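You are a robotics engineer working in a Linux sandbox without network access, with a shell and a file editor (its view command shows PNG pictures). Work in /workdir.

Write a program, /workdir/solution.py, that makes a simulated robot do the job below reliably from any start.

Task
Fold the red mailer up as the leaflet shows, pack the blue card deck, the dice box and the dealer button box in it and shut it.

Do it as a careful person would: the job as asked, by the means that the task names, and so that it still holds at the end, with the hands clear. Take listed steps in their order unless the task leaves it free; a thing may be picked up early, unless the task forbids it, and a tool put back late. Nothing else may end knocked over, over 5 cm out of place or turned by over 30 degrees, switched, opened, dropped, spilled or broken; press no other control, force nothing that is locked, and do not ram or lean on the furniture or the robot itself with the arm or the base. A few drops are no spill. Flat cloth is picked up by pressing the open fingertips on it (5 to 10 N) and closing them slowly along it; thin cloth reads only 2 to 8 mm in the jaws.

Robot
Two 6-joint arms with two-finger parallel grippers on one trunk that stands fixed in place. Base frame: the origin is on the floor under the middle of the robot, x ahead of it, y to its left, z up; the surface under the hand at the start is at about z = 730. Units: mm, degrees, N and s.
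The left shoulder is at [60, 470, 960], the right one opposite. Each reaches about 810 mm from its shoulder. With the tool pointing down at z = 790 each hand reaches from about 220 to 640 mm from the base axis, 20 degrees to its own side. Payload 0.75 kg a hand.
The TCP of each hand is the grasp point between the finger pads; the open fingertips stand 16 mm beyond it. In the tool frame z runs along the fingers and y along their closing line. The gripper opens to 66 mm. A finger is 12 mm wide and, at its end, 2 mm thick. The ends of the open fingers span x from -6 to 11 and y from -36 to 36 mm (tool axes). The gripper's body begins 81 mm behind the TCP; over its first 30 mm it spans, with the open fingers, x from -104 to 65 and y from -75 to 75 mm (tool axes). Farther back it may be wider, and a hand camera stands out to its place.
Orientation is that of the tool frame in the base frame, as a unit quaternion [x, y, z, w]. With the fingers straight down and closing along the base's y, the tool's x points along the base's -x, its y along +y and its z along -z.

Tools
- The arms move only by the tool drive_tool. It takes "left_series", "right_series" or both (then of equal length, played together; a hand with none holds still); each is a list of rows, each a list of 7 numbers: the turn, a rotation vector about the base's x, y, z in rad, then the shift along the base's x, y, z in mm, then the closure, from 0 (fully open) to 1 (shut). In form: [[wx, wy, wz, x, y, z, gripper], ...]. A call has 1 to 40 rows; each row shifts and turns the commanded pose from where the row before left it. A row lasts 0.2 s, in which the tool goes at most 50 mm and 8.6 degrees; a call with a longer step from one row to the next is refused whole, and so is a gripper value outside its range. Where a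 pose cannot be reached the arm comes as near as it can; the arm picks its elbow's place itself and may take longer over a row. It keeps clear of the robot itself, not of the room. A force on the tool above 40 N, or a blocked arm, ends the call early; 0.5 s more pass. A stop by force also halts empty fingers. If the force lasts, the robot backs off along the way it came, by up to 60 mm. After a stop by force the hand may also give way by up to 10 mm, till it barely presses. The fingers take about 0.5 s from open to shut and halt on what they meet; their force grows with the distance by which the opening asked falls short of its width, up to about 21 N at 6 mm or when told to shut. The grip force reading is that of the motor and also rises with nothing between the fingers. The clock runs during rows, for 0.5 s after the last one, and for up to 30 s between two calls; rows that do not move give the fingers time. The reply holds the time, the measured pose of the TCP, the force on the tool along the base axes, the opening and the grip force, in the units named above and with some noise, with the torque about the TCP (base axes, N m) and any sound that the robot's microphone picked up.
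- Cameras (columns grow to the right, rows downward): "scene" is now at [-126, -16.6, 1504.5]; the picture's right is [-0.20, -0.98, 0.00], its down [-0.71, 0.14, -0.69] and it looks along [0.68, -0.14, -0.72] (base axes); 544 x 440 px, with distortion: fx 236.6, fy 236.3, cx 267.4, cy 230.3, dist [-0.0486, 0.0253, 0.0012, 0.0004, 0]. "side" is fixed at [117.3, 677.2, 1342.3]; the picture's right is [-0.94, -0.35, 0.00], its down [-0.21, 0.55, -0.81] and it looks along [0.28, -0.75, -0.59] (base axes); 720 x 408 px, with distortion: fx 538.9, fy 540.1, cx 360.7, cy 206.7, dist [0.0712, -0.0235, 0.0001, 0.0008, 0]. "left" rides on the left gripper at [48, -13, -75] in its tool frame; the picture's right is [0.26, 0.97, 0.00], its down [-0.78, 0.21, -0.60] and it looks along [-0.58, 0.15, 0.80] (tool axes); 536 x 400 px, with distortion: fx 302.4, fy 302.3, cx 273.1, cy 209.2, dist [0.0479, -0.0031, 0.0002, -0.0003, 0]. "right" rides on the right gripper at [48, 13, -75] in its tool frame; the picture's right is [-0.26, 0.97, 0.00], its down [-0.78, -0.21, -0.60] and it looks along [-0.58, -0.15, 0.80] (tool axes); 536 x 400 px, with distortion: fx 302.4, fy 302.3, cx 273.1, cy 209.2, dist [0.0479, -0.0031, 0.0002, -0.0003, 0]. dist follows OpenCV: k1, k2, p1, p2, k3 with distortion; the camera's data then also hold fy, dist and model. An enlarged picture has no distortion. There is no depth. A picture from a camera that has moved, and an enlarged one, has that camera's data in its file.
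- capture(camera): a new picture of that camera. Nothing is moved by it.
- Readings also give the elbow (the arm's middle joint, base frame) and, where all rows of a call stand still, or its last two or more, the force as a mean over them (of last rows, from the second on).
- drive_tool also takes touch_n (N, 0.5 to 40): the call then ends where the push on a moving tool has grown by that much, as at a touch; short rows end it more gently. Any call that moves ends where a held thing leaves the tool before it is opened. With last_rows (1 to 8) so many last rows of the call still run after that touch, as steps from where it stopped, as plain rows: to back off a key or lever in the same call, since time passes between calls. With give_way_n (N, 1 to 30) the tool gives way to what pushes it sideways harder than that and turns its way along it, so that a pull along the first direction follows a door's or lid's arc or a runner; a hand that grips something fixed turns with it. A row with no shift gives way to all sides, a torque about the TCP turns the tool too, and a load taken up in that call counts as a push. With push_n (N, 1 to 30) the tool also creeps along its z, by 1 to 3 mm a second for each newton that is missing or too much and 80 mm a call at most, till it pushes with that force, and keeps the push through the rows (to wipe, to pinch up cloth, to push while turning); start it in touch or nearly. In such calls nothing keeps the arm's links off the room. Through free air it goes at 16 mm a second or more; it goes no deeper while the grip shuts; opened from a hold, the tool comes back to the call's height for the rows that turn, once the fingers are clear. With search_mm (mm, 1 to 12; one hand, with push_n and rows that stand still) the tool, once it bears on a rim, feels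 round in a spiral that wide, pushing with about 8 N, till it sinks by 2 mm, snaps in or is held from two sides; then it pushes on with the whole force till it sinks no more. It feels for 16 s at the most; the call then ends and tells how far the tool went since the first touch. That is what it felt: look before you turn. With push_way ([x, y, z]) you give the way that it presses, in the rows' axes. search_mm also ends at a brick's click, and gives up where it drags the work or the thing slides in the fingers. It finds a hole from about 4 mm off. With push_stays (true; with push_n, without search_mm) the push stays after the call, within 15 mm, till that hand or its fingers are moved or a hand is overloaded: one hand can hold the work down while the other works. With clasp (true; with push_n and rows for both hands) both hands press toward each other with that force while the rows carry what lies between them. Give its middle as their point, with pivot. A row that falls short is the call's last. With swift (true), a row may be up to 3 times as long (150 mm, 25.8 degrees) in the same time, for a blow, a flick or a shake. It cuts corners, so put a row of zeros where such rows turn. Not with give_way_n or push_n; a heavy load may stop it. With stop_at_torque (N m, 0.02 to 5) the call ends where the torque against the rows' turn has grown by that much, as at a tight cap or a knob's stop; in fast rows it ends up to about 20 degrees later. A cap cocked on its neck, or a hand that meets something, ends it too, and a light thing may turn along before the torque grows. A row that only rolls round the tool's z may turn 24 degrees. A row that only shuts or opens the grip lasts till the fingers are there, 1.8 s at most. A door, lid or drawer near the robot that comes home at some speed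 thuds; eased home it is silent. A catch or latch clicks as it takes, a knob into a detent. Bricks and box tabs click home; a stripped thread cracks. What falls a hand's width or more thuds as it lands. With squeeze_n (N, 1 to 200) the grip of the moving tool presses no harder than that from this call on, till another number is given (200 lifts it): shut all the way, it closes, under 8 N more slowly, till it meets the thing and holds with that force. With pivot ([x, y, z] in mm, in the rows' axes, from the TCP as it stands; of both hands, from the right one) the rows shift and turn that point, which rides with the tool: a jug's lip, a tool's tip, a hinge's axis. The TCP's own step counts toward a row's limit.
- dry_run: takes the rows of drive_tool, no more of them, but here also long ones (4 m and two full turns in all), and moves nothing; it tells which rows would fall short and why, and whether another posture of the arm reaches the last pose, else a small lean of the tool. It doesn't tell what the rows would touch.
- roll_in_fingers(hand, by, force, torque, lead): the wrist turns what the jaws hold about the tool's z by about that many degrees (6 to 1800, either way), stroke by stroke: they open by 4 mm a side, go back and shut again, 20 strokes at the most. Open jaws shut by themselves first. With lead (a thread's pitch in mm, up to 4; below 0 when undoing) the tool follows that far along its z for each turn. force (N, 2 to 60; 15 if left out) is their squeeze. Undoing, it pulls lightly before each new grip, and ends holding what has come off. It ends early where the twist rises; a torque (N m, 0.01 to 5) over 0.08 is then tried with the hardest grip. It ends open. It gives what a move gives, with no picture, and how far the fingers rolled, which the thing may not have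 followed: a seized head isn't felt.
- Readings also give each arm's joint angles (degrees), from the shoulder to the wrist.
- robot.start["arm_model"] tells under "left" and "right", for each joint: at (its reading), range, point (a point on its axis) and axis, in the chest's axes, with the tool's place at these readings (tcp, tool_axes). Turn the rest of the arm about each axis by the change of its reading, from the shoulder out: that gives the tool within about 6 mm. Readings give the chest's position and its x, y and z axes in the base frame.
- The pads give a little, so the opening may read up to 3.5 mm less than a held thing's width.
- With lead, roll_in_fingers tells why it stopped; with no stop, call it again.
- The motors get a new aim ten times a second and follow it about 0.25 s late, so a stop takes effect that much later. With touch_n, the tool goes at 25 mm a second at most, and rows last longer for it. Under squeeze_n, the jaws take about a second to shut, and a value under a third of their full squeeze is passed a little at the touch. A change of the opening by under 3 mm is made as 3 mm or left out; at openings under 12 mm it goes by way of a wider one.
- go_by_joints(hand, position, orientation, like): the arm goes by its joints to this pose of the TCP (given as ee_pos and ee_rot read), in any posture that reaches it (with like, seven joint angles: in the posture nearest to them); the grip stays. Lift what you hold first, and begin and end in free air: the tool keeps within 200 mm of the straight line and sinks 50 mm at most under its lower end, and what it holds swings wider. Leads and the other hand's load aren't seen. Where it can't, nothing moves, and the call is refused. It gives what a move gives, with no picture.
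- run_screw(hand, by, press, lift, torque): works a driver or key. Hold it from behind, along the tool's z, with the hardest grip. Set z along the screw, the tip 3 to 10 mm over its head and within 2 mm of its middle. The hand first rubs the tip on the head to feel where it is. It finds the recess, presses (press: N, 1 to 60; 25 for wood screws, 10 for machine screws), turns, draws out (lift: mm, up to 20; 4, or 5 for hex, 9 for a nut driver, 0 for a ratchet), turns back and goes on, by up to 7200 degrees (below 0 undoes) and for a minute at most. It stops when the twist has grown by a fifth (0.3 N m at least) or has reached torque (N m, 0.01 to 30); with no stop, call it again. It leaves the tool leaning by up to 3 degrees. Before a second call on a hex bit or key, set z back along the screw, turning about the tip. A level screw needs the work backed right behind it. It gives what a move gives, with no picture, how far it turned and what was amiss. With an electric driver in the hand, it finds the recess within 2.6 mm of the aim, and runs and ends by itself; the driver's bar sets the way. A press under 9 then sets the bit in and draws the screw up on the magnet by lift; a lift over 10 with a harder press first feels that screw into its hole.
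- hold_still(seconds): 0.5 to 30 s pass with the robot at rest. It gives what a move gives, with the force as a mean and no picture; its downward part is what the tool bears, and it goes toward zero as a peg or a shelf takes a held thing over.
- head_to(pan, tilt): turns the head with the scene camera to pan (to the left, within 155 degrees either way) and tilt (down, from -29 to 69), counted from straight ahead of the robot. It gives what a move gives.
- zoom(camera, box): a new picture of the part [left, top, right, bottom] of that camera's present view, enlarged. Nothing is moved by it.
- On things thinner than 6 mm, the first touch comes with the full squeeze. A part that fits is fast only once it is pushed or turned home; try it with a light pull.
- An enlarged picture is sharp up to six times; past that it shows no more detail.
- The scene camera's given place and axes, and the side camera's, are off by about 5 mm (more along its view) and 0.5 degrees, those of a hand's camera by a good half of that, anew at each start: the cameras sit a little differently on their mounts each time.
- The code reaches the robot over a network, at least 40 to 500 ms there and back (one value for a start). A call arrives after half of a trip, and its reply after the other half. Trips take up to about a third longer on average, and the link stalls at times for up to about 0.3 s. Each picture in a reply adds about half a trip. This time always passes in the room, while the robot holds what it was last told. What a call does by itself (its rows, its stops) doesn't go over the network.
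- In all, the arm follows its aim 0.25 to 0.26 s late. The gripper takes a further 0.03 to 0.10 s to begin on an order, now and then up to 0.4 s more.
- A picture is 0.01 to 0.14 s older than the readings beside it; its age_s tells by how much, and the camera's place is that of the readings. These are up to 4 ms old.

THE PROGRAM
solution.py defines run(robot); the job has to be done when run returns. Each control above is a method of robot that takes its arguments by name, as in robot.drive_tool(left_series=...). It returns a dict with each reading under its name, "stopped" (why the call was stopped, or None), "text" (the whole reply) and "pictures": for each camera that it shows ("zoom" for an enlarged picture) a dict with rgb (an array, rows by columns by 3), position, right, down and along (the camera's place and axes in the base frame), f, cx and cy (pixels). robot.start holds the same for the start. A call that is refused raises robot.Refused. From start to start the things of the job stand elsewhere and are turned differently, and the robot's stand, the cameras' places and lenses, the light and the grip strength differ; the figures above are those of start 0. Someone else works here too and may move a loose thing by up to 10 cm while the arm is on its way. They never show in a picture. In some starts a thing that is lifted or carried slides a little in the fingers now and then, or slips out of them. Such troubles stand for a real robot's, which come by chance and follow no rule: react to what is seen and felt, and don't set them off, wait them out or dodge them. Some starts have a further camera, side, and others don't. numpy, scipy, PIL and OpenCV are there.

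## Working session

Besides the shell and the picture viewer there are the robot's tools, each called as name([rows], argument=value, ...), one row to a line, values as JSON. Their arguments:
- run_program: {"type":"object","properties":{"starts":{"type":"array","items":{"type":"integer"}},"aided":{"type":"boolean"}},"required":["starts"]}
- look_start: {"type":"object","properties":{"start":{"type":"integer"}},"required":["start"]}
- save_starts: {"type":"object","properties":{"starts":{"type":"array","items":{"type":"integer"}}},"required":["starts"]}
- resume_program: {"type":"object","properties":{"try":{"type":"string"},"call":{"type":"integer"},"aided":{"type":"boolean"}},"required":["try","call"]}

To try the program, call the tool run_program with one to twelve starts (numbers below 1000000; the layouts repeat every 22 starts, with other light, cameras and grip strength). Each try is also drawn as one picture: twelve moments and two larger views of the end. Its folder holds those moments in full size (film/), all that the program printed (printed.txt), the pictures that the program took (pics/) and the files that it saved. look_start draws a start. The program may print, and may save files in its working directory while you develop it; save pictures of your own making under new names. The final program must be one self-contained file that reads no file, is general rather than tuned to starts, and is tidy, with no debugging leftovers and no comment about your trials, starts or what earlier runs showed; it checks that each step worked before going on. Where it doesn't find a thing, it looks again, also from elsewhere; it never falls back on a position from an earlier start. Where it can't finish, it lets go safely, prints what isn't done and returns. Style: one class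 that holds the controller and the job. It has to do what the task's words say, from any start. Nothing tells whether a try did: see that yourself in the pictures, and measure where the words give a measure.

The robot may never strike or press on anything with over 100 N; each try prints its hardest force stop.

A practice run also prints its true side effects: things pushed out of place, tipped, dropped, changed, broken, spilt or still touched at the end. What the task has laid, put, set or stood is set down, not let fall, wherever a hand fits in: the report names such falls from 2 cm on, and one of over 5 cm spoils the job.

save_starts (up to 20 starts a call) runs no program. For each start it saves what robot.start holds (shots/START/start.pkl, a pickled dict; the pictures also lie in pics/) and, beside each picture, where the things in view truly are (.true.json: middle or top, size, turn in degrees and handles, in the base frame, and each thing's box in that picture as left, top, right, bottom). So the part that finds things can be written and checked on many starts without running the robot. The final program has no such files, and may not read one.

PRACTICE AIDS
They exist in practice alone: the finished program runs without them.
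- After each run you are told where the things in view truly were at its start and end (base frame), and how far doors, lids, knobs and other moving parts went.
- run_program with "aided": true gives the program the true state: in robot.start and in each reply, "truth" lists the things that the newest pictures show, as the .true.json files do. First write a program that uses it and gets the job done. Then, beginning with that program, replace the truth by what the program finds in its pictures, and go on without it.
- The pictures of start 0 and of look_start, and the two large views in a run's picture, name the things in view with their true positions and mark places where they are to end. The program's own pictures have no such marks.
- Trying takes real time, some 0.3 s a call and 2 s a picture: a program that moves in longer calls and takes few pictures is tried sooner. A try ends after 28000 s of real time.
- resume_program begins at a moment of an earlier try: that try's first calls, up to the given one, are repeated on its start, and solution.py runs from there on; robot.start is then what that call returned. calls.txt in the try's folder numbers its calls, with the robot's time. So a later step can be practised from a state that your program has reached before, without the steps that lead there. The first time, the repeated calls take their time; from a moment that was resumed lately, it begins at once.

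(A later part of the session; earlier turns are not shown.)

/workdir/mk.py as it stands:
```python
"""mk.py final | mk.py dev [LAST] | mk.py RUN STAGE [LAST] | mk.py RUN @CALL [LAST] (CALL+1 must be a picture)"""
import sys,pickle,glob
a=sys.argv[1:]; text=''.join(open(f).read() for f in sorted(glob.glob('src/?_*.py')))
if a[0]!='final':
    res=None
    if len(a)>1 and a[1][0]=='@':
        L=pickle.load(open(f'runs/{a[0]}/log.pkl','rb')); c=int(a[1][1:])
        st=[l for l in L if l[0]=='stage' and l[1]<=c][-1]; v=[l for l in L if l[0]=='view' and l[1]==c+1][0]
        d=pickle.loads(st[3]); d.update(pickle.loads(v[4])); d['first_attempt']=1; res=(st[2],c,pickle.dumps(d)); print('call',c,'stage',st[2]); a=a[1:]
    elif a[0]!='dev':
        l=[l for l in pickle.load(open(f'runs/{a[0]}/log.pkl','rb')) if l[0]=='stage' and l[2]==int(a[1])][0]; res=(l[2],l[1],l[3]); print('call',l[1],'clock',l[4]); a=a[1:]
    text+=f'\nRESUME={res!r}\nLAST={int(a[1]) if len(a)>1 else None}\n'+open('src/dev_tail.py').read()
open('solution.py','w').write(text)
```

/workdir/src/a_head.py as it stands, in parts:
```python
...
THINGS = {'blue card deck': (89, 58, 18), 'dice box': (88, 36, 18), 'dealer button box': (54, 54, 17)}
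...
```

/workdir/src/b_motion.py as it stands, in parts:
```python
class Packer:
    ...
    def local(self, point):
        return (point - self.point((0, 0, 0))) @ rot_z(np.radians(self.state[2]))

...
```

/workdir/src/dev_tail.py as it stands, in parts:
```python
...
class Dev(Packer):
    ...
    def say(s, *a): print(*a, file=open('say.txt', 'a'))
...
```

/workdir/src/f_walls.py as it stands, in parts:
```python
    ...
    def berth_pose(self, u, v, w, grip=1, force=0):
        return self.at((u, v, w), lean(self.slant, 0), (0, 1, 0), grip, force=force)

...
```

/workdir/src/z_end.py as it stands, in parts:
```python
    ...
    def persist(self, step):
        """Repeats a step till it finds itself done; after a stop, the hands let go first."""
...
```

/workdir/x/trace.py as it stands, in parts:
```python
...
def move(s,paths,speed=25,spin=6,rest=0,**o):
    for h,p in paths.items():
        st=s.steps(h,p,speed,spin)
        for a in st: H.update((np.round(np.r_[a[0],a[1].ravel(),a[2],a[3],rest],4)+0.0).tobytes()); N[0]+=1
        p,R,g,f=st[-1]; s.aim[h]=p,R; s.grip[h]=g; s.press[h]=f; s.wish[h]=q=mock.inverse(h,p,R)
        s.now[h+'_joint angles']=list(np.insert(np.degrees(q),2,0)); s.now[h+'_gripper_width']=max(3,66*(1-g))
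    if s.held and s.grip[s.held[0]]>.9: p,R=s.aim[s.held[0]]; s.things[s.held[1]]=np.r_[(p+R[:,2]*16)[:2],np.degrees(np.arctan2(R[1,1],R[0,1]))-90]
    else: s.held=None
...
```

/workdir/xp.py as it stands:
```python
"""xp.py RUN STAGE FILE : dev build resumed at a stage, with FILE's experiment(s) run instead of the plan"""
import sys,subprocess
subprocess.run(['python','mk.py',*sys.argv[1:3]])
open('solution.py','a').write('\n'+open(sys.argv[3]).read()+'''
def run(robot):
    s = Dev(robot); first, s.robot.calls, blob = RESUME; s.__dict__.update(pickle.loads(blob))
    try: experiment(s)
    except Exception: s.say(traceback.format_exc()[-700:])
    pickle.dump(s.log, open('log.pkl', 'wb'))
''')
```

```bash
cd /workdir && cat src/f_walls.py
```

```text
    # ---- Rolling the side walls in

    def side_finger(self, hand, v, w, tilt, grip=0, outer=False, force=0, back=0):
        """The waypoint for the inner or the outer fingertip at this hand's side wall; the tool leans out by `tilt`."""
        s = SIDE[hand]
        roll = rot_x(-s * np.radians(tilt))
        return self.at((-11, s * v, w), roll @ lean(back, 0), roll[:, 1], grip, s if outer else -s, force)

    def side_angles(self, hand, outer, knee):
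        """A side wall's three creases, with the bend `knee` shared between its top and its inner wall."""
        top = np.interp(knee, [0, 35, 70, 120, 150, 180], [0, 10, 35, 70, 95, 90])
        return {hand + ' outer': outer, hand + ' top': top, hand + ' inner': knee - top}

    def on_flap(self, hand, outer, knee, out):
        """v and w of the point under the inner wall that lies `out` from its crease."""
        s = SIDE[hand]
        _, v, w = self.spot(hand + ' inner', (0, s * (173 + out), -2.5), self.side_angles(hand, outer, knee))
        return s * v, w

    def nudge_front(self):
        """Pushes the front wall upright, so that its ears lie low enough for the side wall to roll over them."""
        def finger(u, w):
            return self.at((u, -50, w), lean(8, 90), (0, 1, 0))

        self.move({'right': [finger(-125, 115), finger(-118, 45), finger(-90, 45)]})
        self.move({'right': [finger(-62, 45)]}, speed=6, rest=1)
        self.move({'right': [finger(-85, 55), finger(-85, 115)]})
        self.expect({'front': 85})

    def raise_side(self, hand):
        """Scoops a side flap up to the upright, which creases it to stand at about half of that."""
        s, panel = SIDE[hand], hand + ' inner'
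        self.crease_flap(hand, panel, (0, s * 240), {hand + ' top': 17, panel: 31})
        _, edge, low = self.spot(panel, (0, s * 240, -CARD / 2)) * [1, s, 0.5]

        def scoop(v, w, tilt):
            return self.side_finger(hand, v, w, tilt, outer=True)

        self.move({hand: [scoop(edge + 20, low + 75, 30), scoop(edge + 19, low + 32, 50)]})
        self.goto({hand: [scoop(edge + 14, low + 1, 52)]}, 2)
        self.move({hand: [scoop(edge - 20, low, 52)]}, speed=6)
        arc = ((5, 18), (20, 25), (40, 25), (60, 25), (80, 28), (90, 35), (70, 25), (45, 18))
        self.move({hand: [scoop(*self.on_flap(hand, *bend, 45), 58) for bend in arc]}, speed=14)
        self.move({hand: [scoop(225, 85, 60), scoop(260, 80, 62)]}, speed=20)
        self.expect(self.side_angles(hand, 45, 15))

    def hold_lid(self):
        """The left hand pinches lid and wing, stands the back wall just short of upright and presses the mailer down.

        Leaning back, the wall lifts its ear into the side wall's way; leaning in, it is in the way itself."""
        def lid(back, bend, v, grip, force=0):
            return self.on('lid', {'back': back, 'lid': bend}, (182, v, 0), (0, -1, 0), (0, 0, -1), grip, force=force)

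        back, bend = self.angle('back'), self.angle('lid')
        self.goto({'left': [lid(back, bend, 230, 0), lid(back, bend, 175, 0)]}, 4, spin=8)
        self.move({'left': [lid(back, bend, 72, 0)]}, speed=15)
        self.move({'left': [lid(back, bend, 72, 1)]}, rest=3)
        self.exits['left'] = [lid(91, -9, 72, 1)] + [lid(91, -9, 72, 0.3)] * 3 + [lid(91, -9, 200, 0.3)]
        aim = 91.5
        rise = np.linspace((back, bend), (aim, 84 - aim), 4)[1:]
        self.move({'left': [lid(*angles, 72, 1) for angles in rise]}, speed=8)
        for _ in range(3):
            self.move({'left': [lid(aim, 84 - aim, 72, 1, 18)]}, speed=8, rest=1)
            self.expect({'back': 89, 'lid': -6})
            self.look()
            if abs(self.angle('back') - 88.3) < 1.3:
                break
            aim += np.clip(88.3 - self.angle('back'), -3, 3)

    def hold_right_wall(self):
        """The right hand pinches the finished right wall and presses the mailer down."""
        wall = partial(self.wall_finger, 'right', tilt=0)
        if not self.hover({'right': [wall(80, 110, 0.55)]}):
            raise InterruptedError
        self.move({'right': [wall(80, 22, 0.55)]}, speed=12)
        self.exits['right'] = [wall(95, 22, 1)] + [wall(80, 22, 0.55)] * 3 + [wall(80, 100, 0.55)]
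        self.move({'right': [wall(95, 22, 1)] * 4 + [wall(95, 21, 1, 16)]}, rest=1)

    def bend_knee(self, hand):
        """The inner finger rolls the inner wall down into the box while the outer finger backs the outer wall.

        A second push, close to the crease, bends the wall's top as well."""
        def roll(knee, out, tilt, firm=False):
            v, w = self.on_flap(hand, 90, knee, out)
            grip = max(0, 1 - (100.5 - v) / np.cos(np.radians(tilt)) / OPENING)
            force = np.array([0, -2 * SIDE[hand], -130 / (out + 5) * np.sin(np.radians(knee))]) * firm
            return self.side_finger(hand, v, w, tilt, grip, force=force, back=np.interp(tilt, [10, 30, 54], [16, 5, 0]))

        def push(outer, knee, out, grip):
            return self.side_finger(hand, *self.on_flap(hand, outer, knee, out), 61, grip)

        self.exits[hand] = [self.side_finger(hand, 80, 130, 10, 0.3, back=10)]
        self.move({hand: [self.side_finger(hand, 250, w, 62, 0.35) for w in (115, 60)]}, speed=20)
        self.move({hand: [push(*key) for key in ((32, 12, 28, 0.35), (42, 15, 30, 0.35), (55, 20, 29, 0.2),
                                                 (72, 25, 27, 0), (90, 30, 25, 0))]}, speed=12)
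        first = (45, 27, 54), (60, 29, 47), (75, 32, 38), (90, 35, 28), (105, 39, 21), (118, 42, 16)
        self.move({hand: [roll(*key) for key in first]}, speed=4)
        self.move({hand: [roll(103, 40, 22), roll(92, 29, 29), roll(92, 18, 32)]}, speed=4, spin=3)
        second = (107, 19, 29), (121, 21, 22), (135, 24, 13), (150, 27, 3)
        self.move({hand: [roll(*key, firm=True) for key in second]}, speed=3, spin=3)
        if self.miss(hand)[2] > 15:
            raise InterruptedError

    def wall_finger(self, hand, v, w, grip, force=0, tilt=-2):
        return self.side_finger(hand, v, w, tilt, grip, force=force, back=16)

    def double_side(self, hand):
        """Pinches the rolled wall shut round its ears."""
        inner = partial(self.wall_finger, hand)
        self.move({hand: [inner(74, 44, 0.6, tilt=0), inner(62, 30, 0.4), inner(60, 10, 0.38)]}, speed=6, rest=1)
        self.exits[hand] = [inner(78, 24, 0.55)] * 3 + [inner(78, 95, 0.55)]
        for _ in range(3):
            self.move({hand: [inner(94, 11, 1)]}, rest=4)
            if self.width(hand) < 11:
                break
            self.move({hand: [inner(78, 10, 0.62)]}, rest=1)

    def latch_side(self, hand):
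        """Strokes the doubled wall down till its tabs click into the floor, and presses it home."""
        inner = partial(self.wall_finger, hand)
        self.exits[hand] = [inner(78, 24, 0.55)] * 3 + [inner(78, 95, 0.55)]
        for squeeze in (12, 15, 17):
            if self.clicks:
                break
            self.move({hand: [inner(85, 12, 0.7), inner(85, 36, 0.7)]}, speed=6, rest=1, squeeze_n=200)
            self.move({hand: [inner(94, 36, 1)]}, rest=5, squeeze_n=16)
            with suppress(InterruptedError):
                self.move({hand: [inner(94, w, 1, 1.7 * squeeze) for w in (33, 22)]}, speed=1.5, squeeze_n=squeeze)
        self.move({hand: [inner(94, 24, 1), inner(83, 24, 0.65)]}, rest=1, squeeze_n=200)
        self.move({hand: [inner(83, 88, 0.65, tilt=0)]}, speed=12)
        self.exits[hand] = [inner(92.5, 95, 1, tilt=0)]
        self.goto({hand: [inner(92.5, 88, 1, tilt=0)]}, 1.5)
        for force in (22, 26, 28):
            press = [inner(92.5, w, 1, f, tilt=0) for w, f in ((80, 0), (73, 0), (72, force))]
            self.move({hand: press}, speed=4, rest=2)
            if self.clicks > 1:
                break
        self.expect({hand + ' outer': 90, hand + ' top': 87, hand + ' inner': 93, 'front': 90,
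                     hand + ' front ear': 90, hand + ' back ear': 90})

    def roll_side(self, hand):
        """Rolls a side wall over its two ears and locks it in the floor."""
        self.look({hand + ' outer': (0, 95), hand + ' inner': (0, 110)})
        doubled = self.angle(hand + ' outer') > 80
        if doubled and (self.clicks > 1 or self.attempt > 4):
            if self.clicks < 2:
                print(f'The {hand} wall stands, but not both of its tabs were heard to lock.')
            self.expect({hand + ' outer': 90, hand + ' top': 90, hand + ' inner': 90, 'front': 89, 'back': 90,
                         hand + ' front ear': 90, hand + ' back ear': 90}, 0.05)
            self.clicks = 0
            return True
        if not self.is_at(SQUARE):
            self.carry_box(SQUARE)
            return False
        if hand == 'left':
            self.hold_right_wall()
        elif self.angle('right outer') < 25 or self.angle('front') < 83:
            self.pin_floor('left')
            self.nudge_front()
        if self.angle(hand + ' outer') < 25:
            self.raise_side(hand)
        if hand == 'right':
            if 'left' in self.exits:
                self.release('left')
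            self.look({'back': (45, 95)})
            self.hold_lid()
        self.look({hand + ' outer': (0, 95)})
        if doubled:
            self.goto({hand: [self.wall_finger(hand, 85, w, 0.7) for w in (130, 90)]})
            self.latch_side(hand)
        elif self.angle(hand + ' outer') >= 25:
            self.clicks = 0
            self.bend_knee(hand)
            self.double_side(hand)
            self.latch_side(hand)
        self.release(hand)
        self.release(OTHER[hand])
        return False

    # ---- Packing

    def seen_in_box(self, name):
        """How far a thing lies from its berth: along u, along v and in degrees; None if it isn't seen in the box."""
        top = BERTHS[name][2] + THINGS[name][2]
        place = match_thing(self.mailer_view(), name, self.point((0, 0, top)), 65)
        if place is not None:
            u, v, _ = self.local(np.r_[place[:2], 0])
            if abs(u) < 50 and abs(v) < 80:
                return np.r_[np.subtract((u, v), BERTHS[name][:2]), wrap(place[2] - self.state[2], symmetry(name))]

    def berth_pose(self, u, v, w, grip=1, force=0):
        return self.at((u, v, w), lean(self.slant, 0), (0, 1, 0), grip, force=force)

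    def lay_in(self, name, hand, ahead):
        """From over its berth, sets down a held thing that is gripped `ahead` of its middle."""
        (u, v, rest), wide = np.add(BERTHS[name], (ahead, 0, 0)), closure_round(name, 10)
        self.exits[hand] = [self.berth_pose(u, v, rest + 4, grip) for grip in (1, wide, wide, wide)]
        self.exits[hand] += [self.berth_pose(*place, wide) for place in
                             ((u - 2, v, rest + 35), (-6, v, 105), (-20, SIDE[hand] * 200, 130))]
        self.carry(name, hand, [self.berth_pose(u, v, rest + 25)], 1.5, 10)
        self.move({hand: [self.berth_pose(u, v, rest + 4), self.berth_pose(u, v, rest + 3, 1, 3)]}, speed=5, rest=1)

    def bring_in(self, name):
        """Picks a thing up, lifts it over the side wall, looks how it sits in the fingers and sets it down."""
        hand = 'left' if self.find_thing(name)[1] > 0 else 'right'
        s, v = SIDE[hand], BERTHS[name][1]
        if self.pick(name, hand):
            beside = partial(self.berth_pose, -8, s * 195)
            self.exits[hand] = [beside(*step) for step in ((95, 1), (4, 1), *[(4, 0)] * 3, (60, 0))]
            p, R = self.aim[hand]
            self.carry(name, hand, [(p + 12 * UP, R, 1, 0), self.berth_pose(40, s * 250, 32), beside(32)])
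            self.look()
            self.carry(name, hand, [self.berth_pose(-10, s * 190, 95)])
            self.carry(name, hand, [self.berth_pose(-4, v, 95)], 2)
            tip = self.point(self.tip(hand))
            seen = match_thing(self.capture(hand), name, tip + UP * (THINGS[name][2] - 4), 20)
            ahead = 0 if seen is None else np.clip(self.tip(hand)[0] - self.local(np.r_[seen[:2], 0])[0], -8, 10)
            self.carry(name, hand, [self.berth_pose(ahead - 4, v, 95)], 3)
            self.lay_in(name, hand, ahead)
        self.release(hand)

    def shift_in_box(self, name, off):
        """Takes up a thing that lies off its berth and sets it down anew."""
        hand, (u, v, rest) = 'left' if BERTHS[name][1] > 0 else 'right', np.add(BERTHS[name], (*off[:2], 0))
        place, wide = np.r_[self.point((0, v, 0))[:2], self.state[2] + off[2]], closure_round(name, 12)
        self.goto({hand: [self.berth_pose(-20, SIDE[hand] * 200, 130, wide), self.berth_pose(-6, v, 105, wide)]})
        self.exits[hand] = [self.berth_pose(-6, v, 105, wide)]
        if self.grasp(name, hand, place, rest, wide):
            self.lay_in(name, hand, np.clip(-u, -8, 10))
        else:
            self.exits[hand].append(self.berth_pose(-6, v, 105, wide))
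        self.release(hand)

    def pack(self, name):
        """Sets a thing down in the mailer, clear of where the wings and the tuck flap go."""
        self.look()
        self.slant, off = 21, self.seen_in_box(name)
        if off is not None:
            reach = np.abs(rot_z(np.radians(off[2]))[:2, :2]) @ THINGS[name][:2] / 2
            if reach[0] - off[0] < 51 and abs(off[1]) < 12 or self.attempt > 5:
                return True
        if not self.is_at(SQUARE):
            self.carry_box(SQUARE)
        elif off is None:
            self.bring_in(name)
        else:
            self.shift_in_box(name, off)
        return False

    # ---- Shutting the lid

    def hold_front(self, hand):
        """Pinches the front wall and presses the mailer down."""
        s = SIDE[hand]

        def wall(w, grip, force=0, u=-59, v=0):
            return self.at((u, v, w), lean(22, -90 * s), (-s, 0, 0), grip, force=force)

        if not self.hover({hand: [wall(115, 0.55, u=-70, v=200 * s), wall(105, 0.55)]}):
            raise InterruptedError
        self.move({hand: [wall(42, 0.55)]}, speed=12)
        self.exits[hand] = [wall(42, 1)] + [wall(42, 0.55)] * 3 + [wall(100, 0.55), wall(115, 0.55, u=-70, v=200 * s)]
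        self.move({hand: [wall(42, 1)] * 4 + [wall(41, 1, 20)]}, rest=1)

    def fold_tuck(self):
        """The right hand pinches the tuck flap from the side and rolls it far over."""
        start, bend = self.angle('tuck'), self.angle('lid')

        def tuck(angle, v, grip):
            return self.on('tuck', {'lid': bend, 'tuck': angle}, (281.5, -v, 0), (0, 1, 0), (0, 0, -1), grip)

        self.goto({'right': [tuck(start, 200, 0.2), tuck(start, 110, 0.2)]}, 4, spin=8)
        self.move({'right': [tuck(start, 61, 0.2)]}, speed=15)
        self.move({'right': [tuck(start, 61, 1)]}, rest=3)
        self.exits['right'] = [tuck(66, 61, 0.5)] * 3 + [tuck(66, 200, 0.5)]
        roll = *np.linspace(start, 120, 7), *[120] * 12, 100, 80, 66
        self.move({'right': [tuck(angle, 61, 1) for angle in roll]}, speed=8)
        self.release('right')
        self.expect({'tuck': 64})

    def fold_wing(self, hand):
        """Pushes a wing round with one finger and pinches it flat on the lid."""
        s, bend = SIDE[hand], self.angle('lid')

        def finger(v, off, grip=0, along=55, front=True, give=0):
            point = 127 + along, s * v, off
            return self.on('lid', {'lid': bend + give}, point, (0, -s, 0), (0, 0, -s), grip, -s * front)

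        path = []
        for angle in (0, 20, 40, 60, 80, 100, 120, 140, 155):
            v, off, _ = rot_z(np.radians(angle)) @ (np.interp(angle, [0, 90, 155], [43, 38, 30]), -2.5, 0)
            path.append(finger(87 + v, off, along=np.interp(angle, [0, 40, 100], [41, 43, 55]),
                               give=np.interp(angle, [0, 20, 40, 70, 100, 150], [0, 12, 16, 11, 3, -6])))
        self.goto({hand: [finger(210, -22, along=50), finger(130, -20, along=41)]}, 4, spin=8)
        self.move({hand: path}, speed=8)
        self.exits[hand] = [finger(63, 2, front=False)] * 4 + [finger(200, 2, front=False)]
        self.move({hand: [finger(63, 2, 1)]}, rest=4)
        self.release(hand)
        self.expect({hand + ' wing': 93})

    def fold_flaps(self):
        """Folds the tuck flap and both wings of the lid in."""
        self.look({'lid': (-30, 20), 'tuck': (0, 90), 'left wing': (0, 110), 'right wing': (0, 110)})
        tuck, right, left = self.angle('tuck') < 48, self.angle('right wing') < 80, self.angle('left wing') < 80
        if not (tuck or right or left):
            return True
        if not self.is_at(SQUARE):
            self.carry_box(SQUARE)
        elif tuck or right:
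            self.hold_front('left')
            if tuck:
                self.fold_tuck()
                self.look({'lid': (-30, 20)})
            if right:
                self.fold_wing('right')
            self.release('left')
        else:
            self.hold_front('right')
            self.fold_wing('left')
            self.release('right')
        return False

    def look_at_lid(self):
        """Looks at the lid from the side as well, since from the head a half open lid looks shut."""
        beside = self.at((55, -250, 205), (0.34, 0.93, -0.25), (0.76, -0.37, -0.54), 0)
        self.move({'right': [beside]}, speed=30, spin=8, rest=2)
        self.look({'lid': (-30, 95), 'tuck': (30, 100)}, ['right'])
        self.retire('right')

    def lid_grip(self, angle, grip=None, v=61, load=False, brace=0):
        """The waypoint for the right hand round lid and wing; with `load` it bears the crease and keeps the box down.

        At first it holds them loosely, since a wing that is pressed flat for long stays bent too far."""
        grip = (1 if self.attempt else 0.8) if grip is None else grip
        force = (-brace, 0, -load * 3.8 / np.sin(np.radians(max(angle, 20))))
        point = 201, -v, 2 if grip == 1 else 5
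        return self.on('lid', {'lid': angle}, point, (-0.36, 1, 0), (0, 0, -1), grip, force=force)

    def back_left_wall(self):
        """The left hand stands against the left wall, so that a push from the right does not slide the mailer."""
        def wall(v, w):
            return self.at((5, v, w), lean(40, -90), (-1, 0, 0), 0)

        self.goto({'left': [wall(170, 110), wall(112, 52)]})
        self.move({'left': [wall(103, 52)]}, speed=5)

    def lower_lid(self):
        """The right hand rolls the lid to where the tuck flap can still swing over the front wall."""
        start = self.angle('lid')
        wide = 0 if start < 35 else 0.35
        if start < 5:
            self.hold_front('left')
        else:
            self.back_left_wall()
        self.goto({'right': [self.lid_grip(start, wide, v) for v in (240, 130)]}, spin=8)
        self.move({'right': [self.lid_grip(start, wide)]}, speed=8)
        self.exits['right'] = [self.lid_grip(start, wide)] * 3 + [self.lid_grip(start, wide, 200)]
        self.move({'right': [self.lid_grip(start)] * 3})
        self.release('left')
        self.exits['right'] = [self.lid_grip(48, 0.6)] * 3 + [self.lid_grip(48, 0.6, 200)]
        roll = [self.lid_grip(angle, 1, load=True) for angle in (*np.linspace(start, 48, 9), 48)]
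        self.move({'right': [self.lid_grip(start, 1), *roll, self.lid_grip(48, load=True)]}, spin=8, rest=1)
        self.expect({'right wing': 160, 'lid': 47}, 3)
        self.follow()

    def tuck_in(self):
        """The left hand bends the tuck flap in and keeps it there till it has passed behind the front wall.

        It pushes in line with the right hand's hold, or the mailer would turn."""
        def tuck(lid, angle, out=46, off=0, force=0):
            R, p = fold(self.angles({'lid': lid, 'tuck': angle}))['tuck']
            return self.at(R @ (241.5 + out, -59, -2.5 - off) + p, lean(44, -30), (0, 1, 0), force=R[:, 2] * force)

        start, keys = self.angle('tuck'), ((52, 121, 45), (60, 120, 43), (66, 118, 41))
        self.goto({'left': [self.at((-135, 30, 145), lean(35, 0), (0, 1, 0)), tuck(48, start, off=22)]}, 2.5)
        self.move({'right': [self.lid_grip(48, load=True, brace=brace) for brace in [0] * 7 + [1, 1, 1, 2, 2]],
                   'left': [tuck(48, angle, force=angle / 24) for angle in np.linspace(start, 121, 6)]},
                  speed=6, rest=1)
        self.move({'right': [self.lid_grip(angle, load=True, brace=3) for angle, *_ in keys],
                   'left': [tuck(*key, force=5) for key in keys]}, speed=3, rest=1)
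        self.exits['right'] = [self.lid_grip(66, 0.72)] * 2 + [self.lid_grip(66, 0.72, 170)]
        self.move({'right': [self.lid_grip(66, load=True)], 'left': [tuck(66, 112, 30, 25), tuck(66, 112, -30, 30)]},
                  speed=10)
        self.expect({'lid': 66, 'tuck': 105})
        self.follow()
        self.expect({'right wing': 97})

    def press_lid(self):
        """The left hand takes the lid over, with its tuck flap behind the front wall, and presses it home."""
        def top(angle, off=0, force=0):
            return self.at(self.spot('lid', (217, 0, -2.5 - off), {'lid': angle}), lean(8, -60), (0, 1, 0), force=force)

        start = min(self.angle('lid'), 87)
        self.move({'left': [top(start, 25)]}, speed=15)
        self.move({'left': [top(start, 0, 2)]}, speed=5)
        if 'right' in self.exits:
            self.release('right')
        self.exits['left'] = [top(90), top(90, 60)]
        keys = ((74, 4), (81, 5), (87, 5), (90, 8), (90, 15))
        self.move({'left': [top(angle, 0, force) for angle, force in keys if angle > start]}, speed=4, rest=2)
        self.release('left')
        self.expect({'lid': 85, 'tuck': 85})

    def shut_lid(self):
        """Rolls the lid down and tucks its flap in; after a new look, presses it home once more."""
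        self.look_at_lid()
        if self.angle('lid') > 56:
            self.press_lid()
            self.look_at_lid()
            return self.angle('lid') > 86
        if self.is_at(SQUARE) or self.angle('lid') > 5:
            self.lower_lid()
            self.tuck_in()
            self.press_lid()
        else:
            self.carry_box(SQUARE)
        return False
```

```bash
cd /workdir && cat src/c_see.py; sed -n 150,260p src/e_fold.py
```

```text
    # ---- Seeing

    def robot_pieces(self):
        """Convex clouds of points that hold both arms and the plate that they stand on."""
        pieces = [np.array(PLATE_EDGE)]
        for h in SIDE:
            p, R = self.pose(h)
            pieces += [part @ R.T + p for part in hand_parts(h, self.width(h))]
            shoulder, _, elbow, wrist = chain(h, self.joints(h))[2][:4]
            for a, b in ((shoulder, elbow), (elbow, wrist)):
                pieces.append(np.vstack([block((-38, 38), (-38, 38), (-38, 38)) + c for c in np.linspace(a, b, 4)]))
        return pieces

    def view(self, camera, picture):
        """A picture without distortion, with its camera's true place, its map of red card and its clear pixels."""
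        rgb, f, centre = picture['rgb'].astype('f4'), picture['f'], np.array([picture['cx'], picture['cy']])
        clear = np.ones(rgb.shape[:2], 'f4')
        if 'dist' in picture:
            lens, ideal = (np.array([[f, 0, centre[0]], [0, fy, centre[1]], [0, 0, 1]]) for fy in (picture['fy'], f))
            dist = np.asarray(picture['dist'])
            rgb, clear = (cv2.undistort(image, lens, dist, None, ideal) for image in (rgb, clear))
        given = picture['position'], np.array([picture[k] for k in ('right', 'down', 'along')])
        q = self.joints(camera) if camera in SIDE else None
        view = dict(camera=camera, rgb=rgb, f=f, centre=centre, given=given, joints=q,
                    spread=np.repeat([1.5, 0.006] if camera in SIDE else [0.05, 0.0001], 3))
        view['place'], view['axes'] = true_camera(view, self.errors[camera])
        for piece in self.robot_pieces():
            ahead = piece[(piece - view['place']) @ view['axes'][2] > 12]
            if len(ahead) > 2:
                cv2.fillConvexPoly(clear, cv2.convexHull(np.round(project(view, ahead)).astype('i4')), 0)
        view['clear'] = cv2.erode(clear, np.ones((7, 7), 'u1'))
        if camera == 'scene' and self.leaflet:
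            view['clear'] *= redraw(self.leaflet['card'], self.leaflet, view, clear.shape[::-1]) < 0.2
        redness = (rgb[..., 0] - rgb[..., 1]) / (rgb[..., 0] + rgb[..., 1] + 8)
        shown = redness[view['clear'] > 0.5]
        red, plain = np.median(np.r_[shown[shown > 0.34], 0.5]), np.median(np.r_[shown[shown < 0.12], 0.0])
        view['card'] = np.clip((redness - plain) / (red - plain) * 1.4 - 0.2, 0, 1).astype('f4')
        return view

    def capture(self, camera):
        return self.view(camera, self.robot.capture(camera=camera)['pictures'][camera])

    def enlarge(self, points, margin=30):
        """The head camera's enlarged view of the given points."""
        whole, seen = self.scene['size'], project(self.scene, points)
        part = max((np.ptp(seen, axis=0) + margin * self.scene['f'] / 450) / whole)
        half = whole / 2 * min(part, 1)
        middle = np.clip((seen.min(0) + seen.max(0)) / 2, half, whole - half)
        box = [float(x) for x in (*middle - half, *middle + half)]
        return self.view('scene', self.robot.zoom(camera='scene', box=box)['pictures']['zoom'])

    def mailer_view(self, margin=30):
        turns, shifts = placed_panels(self.state)
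        corners = np.vstack([np.array(p[3]) @ R[:, :2].T + s for p, R, s in zip(PANELS.values(), turns, shifts)])
        corners = np.vstack([corners, *(self.point((0, 0, 0)) + [0, 200 * s, 0] for s in SIDE.values())])
        return self.enlarge(np.maximum(corners, [220, -2000, 0]), margin)

    def table_view(self):
        return self.enlarge(block((220, 620), (-430, 430), (TABLE, TABLE)))

    def angle(self, crease):
        return self.state[3 + CREASES.index(crease)]

    def angles(self, changes=()):
        return {**dict(zip(CREASES, self.state[3:])), **dict(changes)}

    def spot(self, panel, point, changes=()):
        """Where a point of the flat blank lies in the mailer's axes, with these creases changed."""
        R, p = fold(self.angles(changes))[panel]
        return R @ point + p

    def expect(self, angles, slack=8):
        """Notes the angles at which creases should now stand, and how surely, for the next look to start from."""
        for crease, angle in angles.items():
            self.state[3 + CREASES.index(crease)] = angle
            self.slack[CREASES.index(crease)] = slack

    def settle(self, views, state, ranges):
        """Fits the mailer near `state`, trying each crease in `ranges` at all of its angles there."""
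        expected, spread = state, np.r_[15, 15, 6, self.slack]
        state = fit_mailer(views, state, np.r_[spread[:3], np.minimum(self.slack, 1.5)], [(4, 32), (2, 12)])[0]
        for _ in range(2):
            for crease, (low, high) in ranges.items():
                k = 3 + CREASES.index(crease)
                trials = np.tile(state, (int((high - low) / 5) + 2, 1))
                trials[1:, k] = np.linspace(low, high, len(trials) - 1)
                state = min(trials, key=lambda trial: mismatch(views, trial) + 1.5 * abs(trial[k] - expected[k]))
            state, _, _, good, share = fit_mailer(views, state, spread, [(3, 18), (2, 10), (1, 6), (1, 4)])
        return state, share * (good > 50)

    def look(self, ranges=None, hands=()):
        """Brings the mailer's state up to date; where it isn't found as expected, it is searched for."""
        ranges = ranges or {}
        for attempt in range(3):
            views = [self.mailer_view(30 + 60 * attempt)] + [self.capture(h) for h in (SIDE if attempt else hands)]
            state, share = self.settle(views, self.state, ranges)
            if share < 0.68:
                headings = self.state[2] + np.arange(-48, 49, 6)
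                other = self.settle(views, search_mailer(self.table_view(), self.state, headings), ranges)
                state, share = max((state, share), other, key=lambda fit: fit[1])
            if share > 0.55:
                self.state = state
                return
        raise RuntimeError('the mailer is not seen as it should be')

    def follow(self):
        """Brings only the mailer's place up to date, for when the hands hide too much to tell its creases."""
        self.state[:3] = self.settle([self.mailer_view()], self.state, {})[0][:3]

    def hover(self, paths_of, tolerance=6):
        """Brings hands over the mailer and looks again; tells if it still lies where it did."""
        before = self.state[:3].copy()
        self.goto(paths_of, tolerance, speed=30, spin=8)
        self.look()
        return np.abs(self.state[:3] - before).max() < 8

    def find_blank(self):
        """Finds the flat blank anywhere on the table; gives the head camera's view of it."""
        for out, ahead in ((500, 230), (450, 400), (400, 300)):
            self.state = search_mailer(self.table_view(), self.state, range(-180, 180, 6))
            view = self.mailer_view(50)
            view['spread'] = CAMERA_SPREAD['scene']
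            self.state, _, _, good, share = fit_mailer([view], self.state, np.r_[30, 30, 10, self.slack], FIRST_PASSES)
            if good > 100 and share > 0.6:
                return view
            self.retire(*SIDE, out=out, ahead=ahead)
        raise RuntimeError('the flat mailer is not found')

    def sighting(self, view):
        """Where a camera truly is by its view of the flat blank, and how firmly that is known; None if unclear."""
        place, axes = true_camera(view, self.errors[view['camera']])
        view = dict(view, place=place, axes=axes, spread=np.repeat([20, 0.07], 3))
        for nudge in np.vstack([np.zeros(3), axes * 0.09, axes * -0.09]):
            start = shifted(view, np.r_[0, 0, 0, nudge])
            _, error, cover, good, share = fit_mailer([start], self.state, np.full(len(self.state), 1e-3), FIRST_PASSES)
            if good > 60 and share > 0.75:
                found = shifted(start, error[0])
                scatter = np.diag(np.repeat([0.5, 0.002], 3) ** 2) * (view['camera'] in SIDE)
                return view, found['place'], found['axes'], np.linalg.inv(np.linalg.cholesky(cover[-6:, -6:] + scatter))

    def solve_errors(self, views):
        """Sets the errors of arms and cameras, and the blank's pose, that best explain the views; tells if they do."""
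        sightings = [s for s in map(self.sighting, views) if s]
        spread = np.r_[np.tile(np.r_[ARM_SPREAD, CAMERA_SPREAD['hand']], 2), CAMERA_SPREAD['scene'], 15, 15, 2]
        middle = np.array([*self.state[:2], 0])

        def split(x):
            left, right, scene, blank = np.split(x * spread, [21, 42, 48])
            return {'left': left, 'right': right, 'scene': scene}, blank

        def misses(x):
            errors, blank = split(x)
            M, out = rot_z(np.radians(blank[2])), []
            for view, place, axes, firmness in sightings:
                p, A = true_camera(view, errors[view['camera']])
                shift = p - M @ (place - middle) - middle - [*blank[:2], 0]
                out.append(firmness @ np.r_[shift, turn_of(A.T @ axes @ M.T)])
            return np.array(out)

        x, weights = np.zeros(len(spread)), np.ones((len(sightings), 1))
        for _ in range(3):
            x = least_squares(lambda x: np.r_[x, (misses(x) * weights).ravel()], x, method='lm', ftol=1e-3).x
            weights = 1 / np.sqrt(1 + (misses(x) ** 2).mean(1, keepdims=True) / 3)
        self.errors, blank = split(x)
        self.state[:3] += blank
        sound = [s[0]['camera'] for s, weight in zip(sightings, weights) if weight > 0.6]
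        return 'scene' in sound and min(map(sound.count, SIDE)) >= 5

    def note_leaflet(self):
        """Notes where the head camera sees the leaflet's red drawings, so as not to take them for card later."""
        view = self.enlarge(block((640, 680), (-280, 280), (TABLE + 20, TABLE + 240)), 0)
        blank = cv2.dilate(draw_mailer(view, self.state, 1)[0], np.ones((9, 9), 'u1'))
        red = (view['card'] > 0.3) * (blank == 0) * view['clear']
        red[max(0, int(project(view, (605, 0, TABLE))[1])):] = 0
        self.leaflet = dict(view, rgb=None, card=cv2.dilate(red, np.ones((3, 3), 'u1')))

    def calibrate(self):
        """Each hand looks at the flat blank from several poses, which tells where hands and cameras truly are."""
        self.robot.head_to(pan=0, tilt=58)
        self.retire(*SIDE)
        whole = self.capture('scene')
        self.scene = {key: whole[key] for key in ('place', 'axes', 'f', 'centre')}
        self.scene['size'] = np.array(whole['clear'].shape[::-1], float)
        for _ in range(4):
            views = [self.find_blank()]
            across = np.clip(self.point((70, 0, 0))[1], -60, 60)
            for hand, s in SIDE.items():
                mirror = np.array([1, s, 1])
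                for place, fingers, closing in SURVEY:
                    goal = place * mirror + [0, across, 0], frame(fingers * mirror, closing * mirror * s), 0, 0
                    self.move({hand: [goal]}, speed=35, spin=8, rest=2)
                    views.append(self.capture(hand))
                self.retire(hand)
            before = self.state.copy()
            self.find_blank()
            if np.abs(self.state - before)[:3].max() < 2.5:
                self.solve_errors(views)
                sound = self.solve_errors(views)
                self.aim = {h: self.pose(h) for h in SIDE}
                if sound:
                    self.note_leaflet()
                    return True
        raise RuntimeError('the hands could not be calibrated on the flat mailer')

    def search_views(self, hands, level):
        """Views of each hand's side of the table: from the head, then with the hands elsewhere and from them too."""
        for k, (out, ahead) in enumerate(((500, 230), (180, 250), (330, 400), (400, 300))):
            for hand in hands:
                yield hand, self.enlarge(block((200, 660), (-30 * SIDE[hand], 640 * SIDE[hand]), (level, level)), 0)
                if k:
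                    yield hand, self.capture(hand)
            self.retire(*SIDE, out=out, ahead=ahead)

    def find_thing(self, name):
        """Searches the table for a thing, first on the side where it was last seen; gives its x, y and bearing."""
        top = TABLE + THINGS[name][2]
        leftward = self.things[name][1] > 0 if name in self.things else name == 'blue card deck'
        first = 'left' if leftward else 'right'
        for hand, view in self.search_views((first, OTHER[first]), top):
            place = match_thing(view, name, np.array([400, 300 * SIDE[hand], top]), 340)
            if place is not None:
                self.things[name] = place
                return place
        raise RuntimeError(f'the {name} is not found')
        if not self.is_at(CROSSWISE, 25, 11):
            self.carry_box(CROSSWISE)
            return False
        self.hold_floor('right', -24, 0, -UP, (0, -1, 0))
        self.exits['right'].insert(0, self.at((-24, 0, 3), lean(8, 0), (0, -1, 0), force=20))
        self.move({'right': [self.at((-24, 0, 3), lean(40, 0), (0, -1, 0), force=24)]}, spin=4)
        self.expect({'front': 55, 'left front ear': -7, 'right front ear': -7})
        self.look()
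        if self.angle('back') < 25:
            self.raise_lid()
            self.look({'back': (0, 60), 'lid': (-15, 15)})
        if self.angle('back') >= 25:
            self.push_back_wall()
        self.release(*SIDE)
        self.expect({'front': 72, 'left front ear': -16, 'right front ear': -16})
        return False

    def push_ear(self, hand, wall):
        """Sweeps an ear far over into the box with the shut fingertips, low down so that its wall doesn't give."""
        s, end, ear = SIDE[hand], 1 if wall == 'back' else -1, f'{hand} {wall} ear'
        keys = np.transpose(EAR_SWEEP[wall])
        start, upright = self.angle(ear), max(self.angle(wall), 78)

        def finger(angle, place=None):
            tilt, toward, roll = (np.interp(angle, keys[0], column) for column in keys[1:])
            slope = np.interp(angle, [min(start, 29), 30, 90, 160], [self.angle(wall), upright, upright, 70])
            if place is None:
                low = np.interp(angle, [50, 90], [wall == 'front', 0])
                place = self.spot(ear, (end * (81 - 7 * low), s * (138 + 2 * low), 0), {wall: slope, ear: angle})
            return self.at(place, lean(tilt, toward * s), rot_z(s * np.radians(roll))[:, 1])

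        corner = self.spot(ear, (end * 109, s * 151, 0))
        p, R, _, _ = finger(start - 6, (corner[0] + end * 28, s * 138, 21 + 3 * end))
        self.goto({hand: [self.at((-10, s * 190, 110), lean(25, -90 * s), (0, 1, 0)), (p - 60 * R[:, 2], R, 1, 0)]}, 8)
        self.goto({hand: [(p, R, 1, 0)]}, 5)
        self.move({hand: [finger(angle) for angle in np.linspace(start - 6, 162, 10)]}, speed=9, rest=1)
        p, R = self.aim[hand]
        p = p + self.point((-end * 10, 0, 0)) - self.point((0, 0, 0))
        self.move({hand: [(p - 15 * R[:, 2], R, 1, 0), (p + 90 * UP, R, 1, 0)]}, speed=15)
        self.expect({ear: 85})

    def pin_floor(self, hand):
        self.hold_floor(hand, 0, 34 * SIDE[hand], lean(24, -90 * SIDE[hand]), (-SIDE[hand], 0, 0))

    def fold_ears(self):
        """Folds the four ears in, one side at a time, while the other hand pins the floor."""
        self.look({'front': (55, 95), **{f'{h} {wall} ear': (-45, 110) for h in SIDE for wall in ('front', 'back')}})
        for hand in SIDE:
            walls = [wall for wall in ('front', 'back') if self.angle(f'{hand} {wall} ear') < 74]
            if walls and not self.is_at(SQUARE):
                self.carry_box(SQUARE)
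            elif walls:
                self.pin_floor(OTHER[hand])
                for wall in walls:
                    self.push_ear(hand, wall)
                self.release(hand, OTHER[hand])
            if walls:
                return False
        return True
```

```bash
cd /workdir && cat > x/drop.py <<'E'
def experiment(s):
    drops = {'blue card deck': 100, 'dice box': -60, 'dealer button box': 10}
    real = s.carry
    def carry(name, hand, path, *a, **k):
        if name in drops and abs(s.local(path[-1][0])[1]) < 70 and s.local(path[-1][0])[2] > 90:
            v = drops.pop(name)
            s.move({hand: [s.berth_pose(-6, v, 95)]}, rest=1)
            s.move({hand: [s.berth_pose(-6, v, 95, 0)]}, rest=3)
            s.move({hand: [s.berth_pose(-6, v, 96, 1)]}, rest=3)
            s.say('== dropped', name, [(t['name'], s.local(np.array(t['centre'])), t['yaw'], t['tilt']) for t in s.robot.truth or [] if t['name'] in THINGS])
        return real(name, hand, path, *a, **k)
    s.carry = carry
    Dev.snapshot = lambda s, full=False: pickle.dumps({k: v for k, v in s.__dict__.items() if k not in ('robot', 'now', 'log', 't0', 'carry', 'leaflet')})
    for name in THINGS:
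        s.persist(partial(s.pack, name))
    s.persist(s.fold_flaps); s.persist(s.shut_lid)
E
python xp.py 077_start114 11 x/drop.py
```

```text
call 325 clock 795.9
```

resume_program(try="077_start114", call=325, aided=true)

```text
start 114: the program ran to its end; ended at 911 s after 56 calls; force stops 0; side effects: blue card deck was let fall 2 cm into its place; picture: runs/082_start114/film.png
truly, at the start (base frame, mm): red mailer middle [273.0, -51.0, 731.0], turned -110.0 degrees; blue card deck middle [570.0, 262.0, 739.0], turned -48.0 degrees; red mailer inside top [277.0, -52.0, 733.0], turned -110.0 degrees; dice box middle [559.0, -289.0, 739.0], turned 116.0 degrees; dealer button box middle [305.0, -308.0, 738.0], turned 23.0 degrees; red mailer right lid wing middle [408.0, -220.0, 731.0], turned to 0.0 degrees (shut 90.0, open 0.0); red mailer left outer wall middle [319.0, 74.0, 731.0], turned to -0.0 degrees (shut 90.0, open 0.0); red mailer left wall top middle [331.0, 109.0, 731.0], turned to 0.0 degrees (shut 90.0, open 0.0); red mailer right back ear middle [318.0, -196.0, 731.0], turned to 0.0 degrees (shut 90.0, open 0.0); red mailer left inner wall middle [344.0, 143.0, 731.0], turned to 0.0 degrees (shut 90.0, open 0.0); red mailer left back ear middle [401.0, 32.0, 731.0], turned to 0.0 degrees (shut 90.0, open 0.0); red mailer left front ear middle [229.0, 95.0, 731.0], turned to -0.0 degrees (shut 90.0, open 0.0); red mailer right wall top middle [215.0, -210.0, 731.0], turned to 0.0 degrees (shut 90.0, open 0.0); red mailer right inner wall middle [203.0, -245.0, 731.0], turned to 0.0 degrees (shut 90.0, open 0.0); red mailer right outer wall middle [228.0, -175.0, 731.0], turned to -0.0 degrees (shut 90.0, open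 0.0); red mailer lid middle [447.0, -114.0, 731.0], turned to -0.0 degrees (shut 90.0, open 0.0)
truly, at the end (base frame, mm): red mailer middle [350.0, -2.0, 731.0], turned -90.0 degrees; blue card deck middle [343.0, 94.0, 810.0], turned -90.0 degrees; red mailer inside top [354.0, -2.0, 733.0], turned -90.0 degrees; dice box middle [530.0, -343.0, 739.0], turned -180.0 degrees; dealer button box middle [527.0, -444.0, 738.0], turned 0.0 degrees; red mailer left lid wing middle [420.0, 110.0, 856.0], turned to 0.1 degrees (shut 90.0, open 0.0); red mailer right lid wing middle [419.0, -114.0, 856.0], turned to 0.4 degrees (shut 90.0, open 0.0); red mailer left wall top middle [351.0, 94.0, 799.0], turned to 94.5 degrees (shut 90.0, open 0.0); red mailer right wall top middle [350.0, -97.0, 799.0], turned to 93.4 degrees (shut 90.0, open 0.0); red mailer left front ear middle [317.0, 94.0, 765.0], turned to 89.5 degrees (shut 90.0, open 0.0); red mailer right outer wall middle [350.0, -100.0, 766.0], turned to 89.6 degrees (shut 90.0, open 0.0); red mailer left outer wall middle [351.0, 97.0, 766.0], turned to 89.6 degrees (shut 90.0, open 0.0); red mailer right inner wall middle [350.0, -93.0, 766.0], turned to 86.0 degrees (shut 90.0, open 0.0); red mailer left inner wall middle [351.0, 90.0, 765.0], turned to 84.9 degrees (shut 90.0, open 0.0); red mailer right back ear middle [383.0, -97.0, 764.0], turned to 89.5 degrees (shut 90.0, open 0.0); red mailer left back ear middle [384.0, 93.0, 764.0], turned to 89.5 degrees (shut 90.0, open 0.0)
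truly, parts that move: red mailer right lid wing turns from 90 (shut) to 0 (open) degrees: 0 at the start, 0 to 0.6 on the way, 0.4 at the end; red mailer left outer wall turns from 90 (shut) to 0 (open) degrees: -0 at the start, -0.1 to 90.4 on the way, 89.6 at the end; red mailer left wall top turns from 90 (shut) to 0 (open) degrees: 0 at the start, -1.4 to 100 on the way, 94.5 at the end; red mailer right back ear turns from 90 (shut) to 0 (open) degrees: 0 at the start, -26 to 158.6 on the way, 89.5 at the end; red mailer left inner wall turns from 90 (shut) to 0 (open) degrees: 0 at the start, 0 to 108.5 on the way, 84.9 at the end; red mailer left back ear turns from 90 (shut) to 0 (open) degrees: 0 at the start, -26 to 161.7 on the way, 89.5 at the end; red mailer left front ear turns from 90 (shut) to 0 (open) degrees: -0 at the start, -62.3 to 164.4 on the way, 89.5 at the end; red mailer right wall top turns from 90 (shut) to 0 (open) degrees: 0 at the start, -0.6 to 98 on the way, 93.4 at the end
```

```bash
cd /workdir && tail -5 runs/082_start114/say.txt | cut -c1-200; grep -n "BERTHS =" -A3 src/a_head.py; sed -i "s/drops = {.*/drops = {'blue card deck': 55, 'dice box': -75, 'dealer button box': 10}/" x/drop.py && python xp.py 077_start114 11 x/drop.py
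```

```text
    r = super().find_thing(name); t = [t for t in s.robot.truth or [] if t['name'] == name]
  File "solution.py", line 873, in find_thing
    raise RuntimeError(f'the {name} is not found')
RuntimeError: the blue card deck is not found

54:BERTHS = {'blue card deck': (0, 28, 3), 'dice box': (0, -38, 3), 'dealer button box': (0, 28, 21)}
55-LIKENESS = {'blue card deck': 0.45, 'dice box': 0.52, 'dealer button box': 0.57}
56-
57-
call 325 clock 795.9
```

resume_program(try="077_start114", call=325, aided=true)

```text
start 114: the program ran to its end; ended at 1014 s after 120 calls; force stops 0; side effects: mo deck was dropped, not set down; mo dice was dropped, not set down; blue card deck was let fall 9 cm into its place; dice box was let fall 7 cm into its place; picture: runs/083_start114/film.png
truly, at the start (base frame, mm): red mailer middle [273.0, -51.0, 731.0], turned -110.0 degrees; blue card deck middle [570.0, 262.0, 739.0], turned -48.0 degrees; red mailer inside top [277.0, -52.0, 733.0], turned -110.0 degrees; dice box middle [559.0, -289.0, 739.0], turned 116.0 degrees; dealer button box middle [305.0, -308.0, 738.0], turned 23.0 degrees; red mailer right lid wing middle [408.0, -220.0, 731.0], turned to 0.0 degrees (shut 90.0, open 0.0); red mailer left outer wall middle [319.0, 74.0, 731.0], turned to -0.0 degrees (shut 90.0, open 0.0); red mailer left wall top middle [331.0, 109.0, 731.0], turned to 0.0 degrees (shut 90.0, open 0.0); red mailer right back ear middle [318.0, -196.0, 731.0], turned to 0.0 degrees (shut 90.0, open 0.0); red mailer left inner wall middle [344.0, 143.0, 731.0], turned to 0.0 degrees (shut 90.0, open 0.0); red mailer left back ear middle [401.0, 32.0, 731.0], turned to 0.0 degrees (shut 90.0, open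 0.0); red mailer left front ear middle [229.0, 95.0, 731.0], turned to -0.0 degrees (shut 90.0, open 0.0); red mailer right wall top middle [215.0, -210.0, 731.0], turned to 0.0 degrees (shut 90.0, open 0.0); red mailer right inner wall middle [203.0, -245.0, 731.0], turned to 0.0 degrees (shut 90.0, open 0.0); red mailer right outer wall middle [228.0, -175.0, 731.0], turned to -0.0 degrees (shut 90.0, open 0.0); red mailer lid middle [447.0, -114.0, 731.0], turned to -0.0 degrees (shut 90.0, open 0.0)
truly, at the end (base frame, mm): red mailer middle [341.0, 14.0, 731.0], turned -96.0 degrees; blue card deck middle [340.0, 65.0, 742.0], turned -96.0 degrees; red mailer inside top [345.0, 14.0, 733.0], turned -96.0 degrees; dice box middle [327.0, -32.0, 742.0], turned 174.0 degrees; dealer button box middle [527.0, -444.0, 738.0], turned 0.0 degrees; red mailer left lid wing middle [424.0, 118.0, 856.0], turned to 0.1 degrees (shut 90.0, open 0.0); red mailer right lid wing middle [400.0, -105.0, 856.0], turned to 0.4 degrees (shut 90.0, open 0.0); red mailer left wall top middle [352.0, 109.0, 799.0], turned to 94.4 degrees (shut 90.0, open 0.0); red mailer left outer wall middle [352.0, 112.0, 766.0], turned to 89.6 degrees (shut 90.0, open 0.0); red mailer left inner wall middle [351.0, 105.0, 766.0], turned to 85.0 degrees (shut 90.0, open 0.0); red mailer right wall top middle [331.0, -81.0, 799.0], turned to 93.4 degrees (shut 90.0, open 0.0); red mailer right outer wall middle [331.0, -84.0, 766.0], turned to 89.6 degrees (shut 90.0, open 0.0); red mailer right inner wall middle [332.0, -77.0, 766.0], turned to 86.0 degrees (shut 90.0, open 0.0); red mailer tuck flap middle [420.0, 6.0, 942.0], turned to 16.9 degrees (shut 90.0, open 0.0); red mailer front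 wall middle [283.0, 20.0, 765.0], turned to 89.6 degrees (shut 90.0, open 0.0); blue charger middle [35.0, -672.0, 747.0], turned -108.0 degrees
truly, parts that move: red mailer right lid wing turns from 90 (shut) to 0 (open) degrees: 0 at the start, 0 to 0.4 on the way, 0.4 at the end; red mailer left outer wall turns from 90 (shut) to 0 (open) degrees: -0 at the start, -0 to 89.6 on the way, 89.6 at the end; red mailer left wall top turns from 90 (shut) to 0 (open) degrees: 0 at the start, 0 to 94.5 on the way, 94.4 at the end; red mailer right back ear turns from 90 (shut) to 0 (open) degrees: 0 at the start, 0 to 0 on the way, 0 at the end; red mailer left inner wall turns from 90 (shut) to 0 (open) degrees: 0 at the start, 0 to 85 on the way, 85 at the end; red mailer left back ear turns from 90 (shut) to 0 (open) degrees: 0 at the start, 0 to 0 on the way, 0 at the end; red mailer left front ear turns from 90 (shut) to 0 (open) degrees: -0 at the start, -0 to 89.5 on the way, 89.5 at the end; red mailer right wall top turns from 90 (shut) to 0 (open) degrees: 0 at the start, 0 to 93.4 on the way, 93.4 at the end
```

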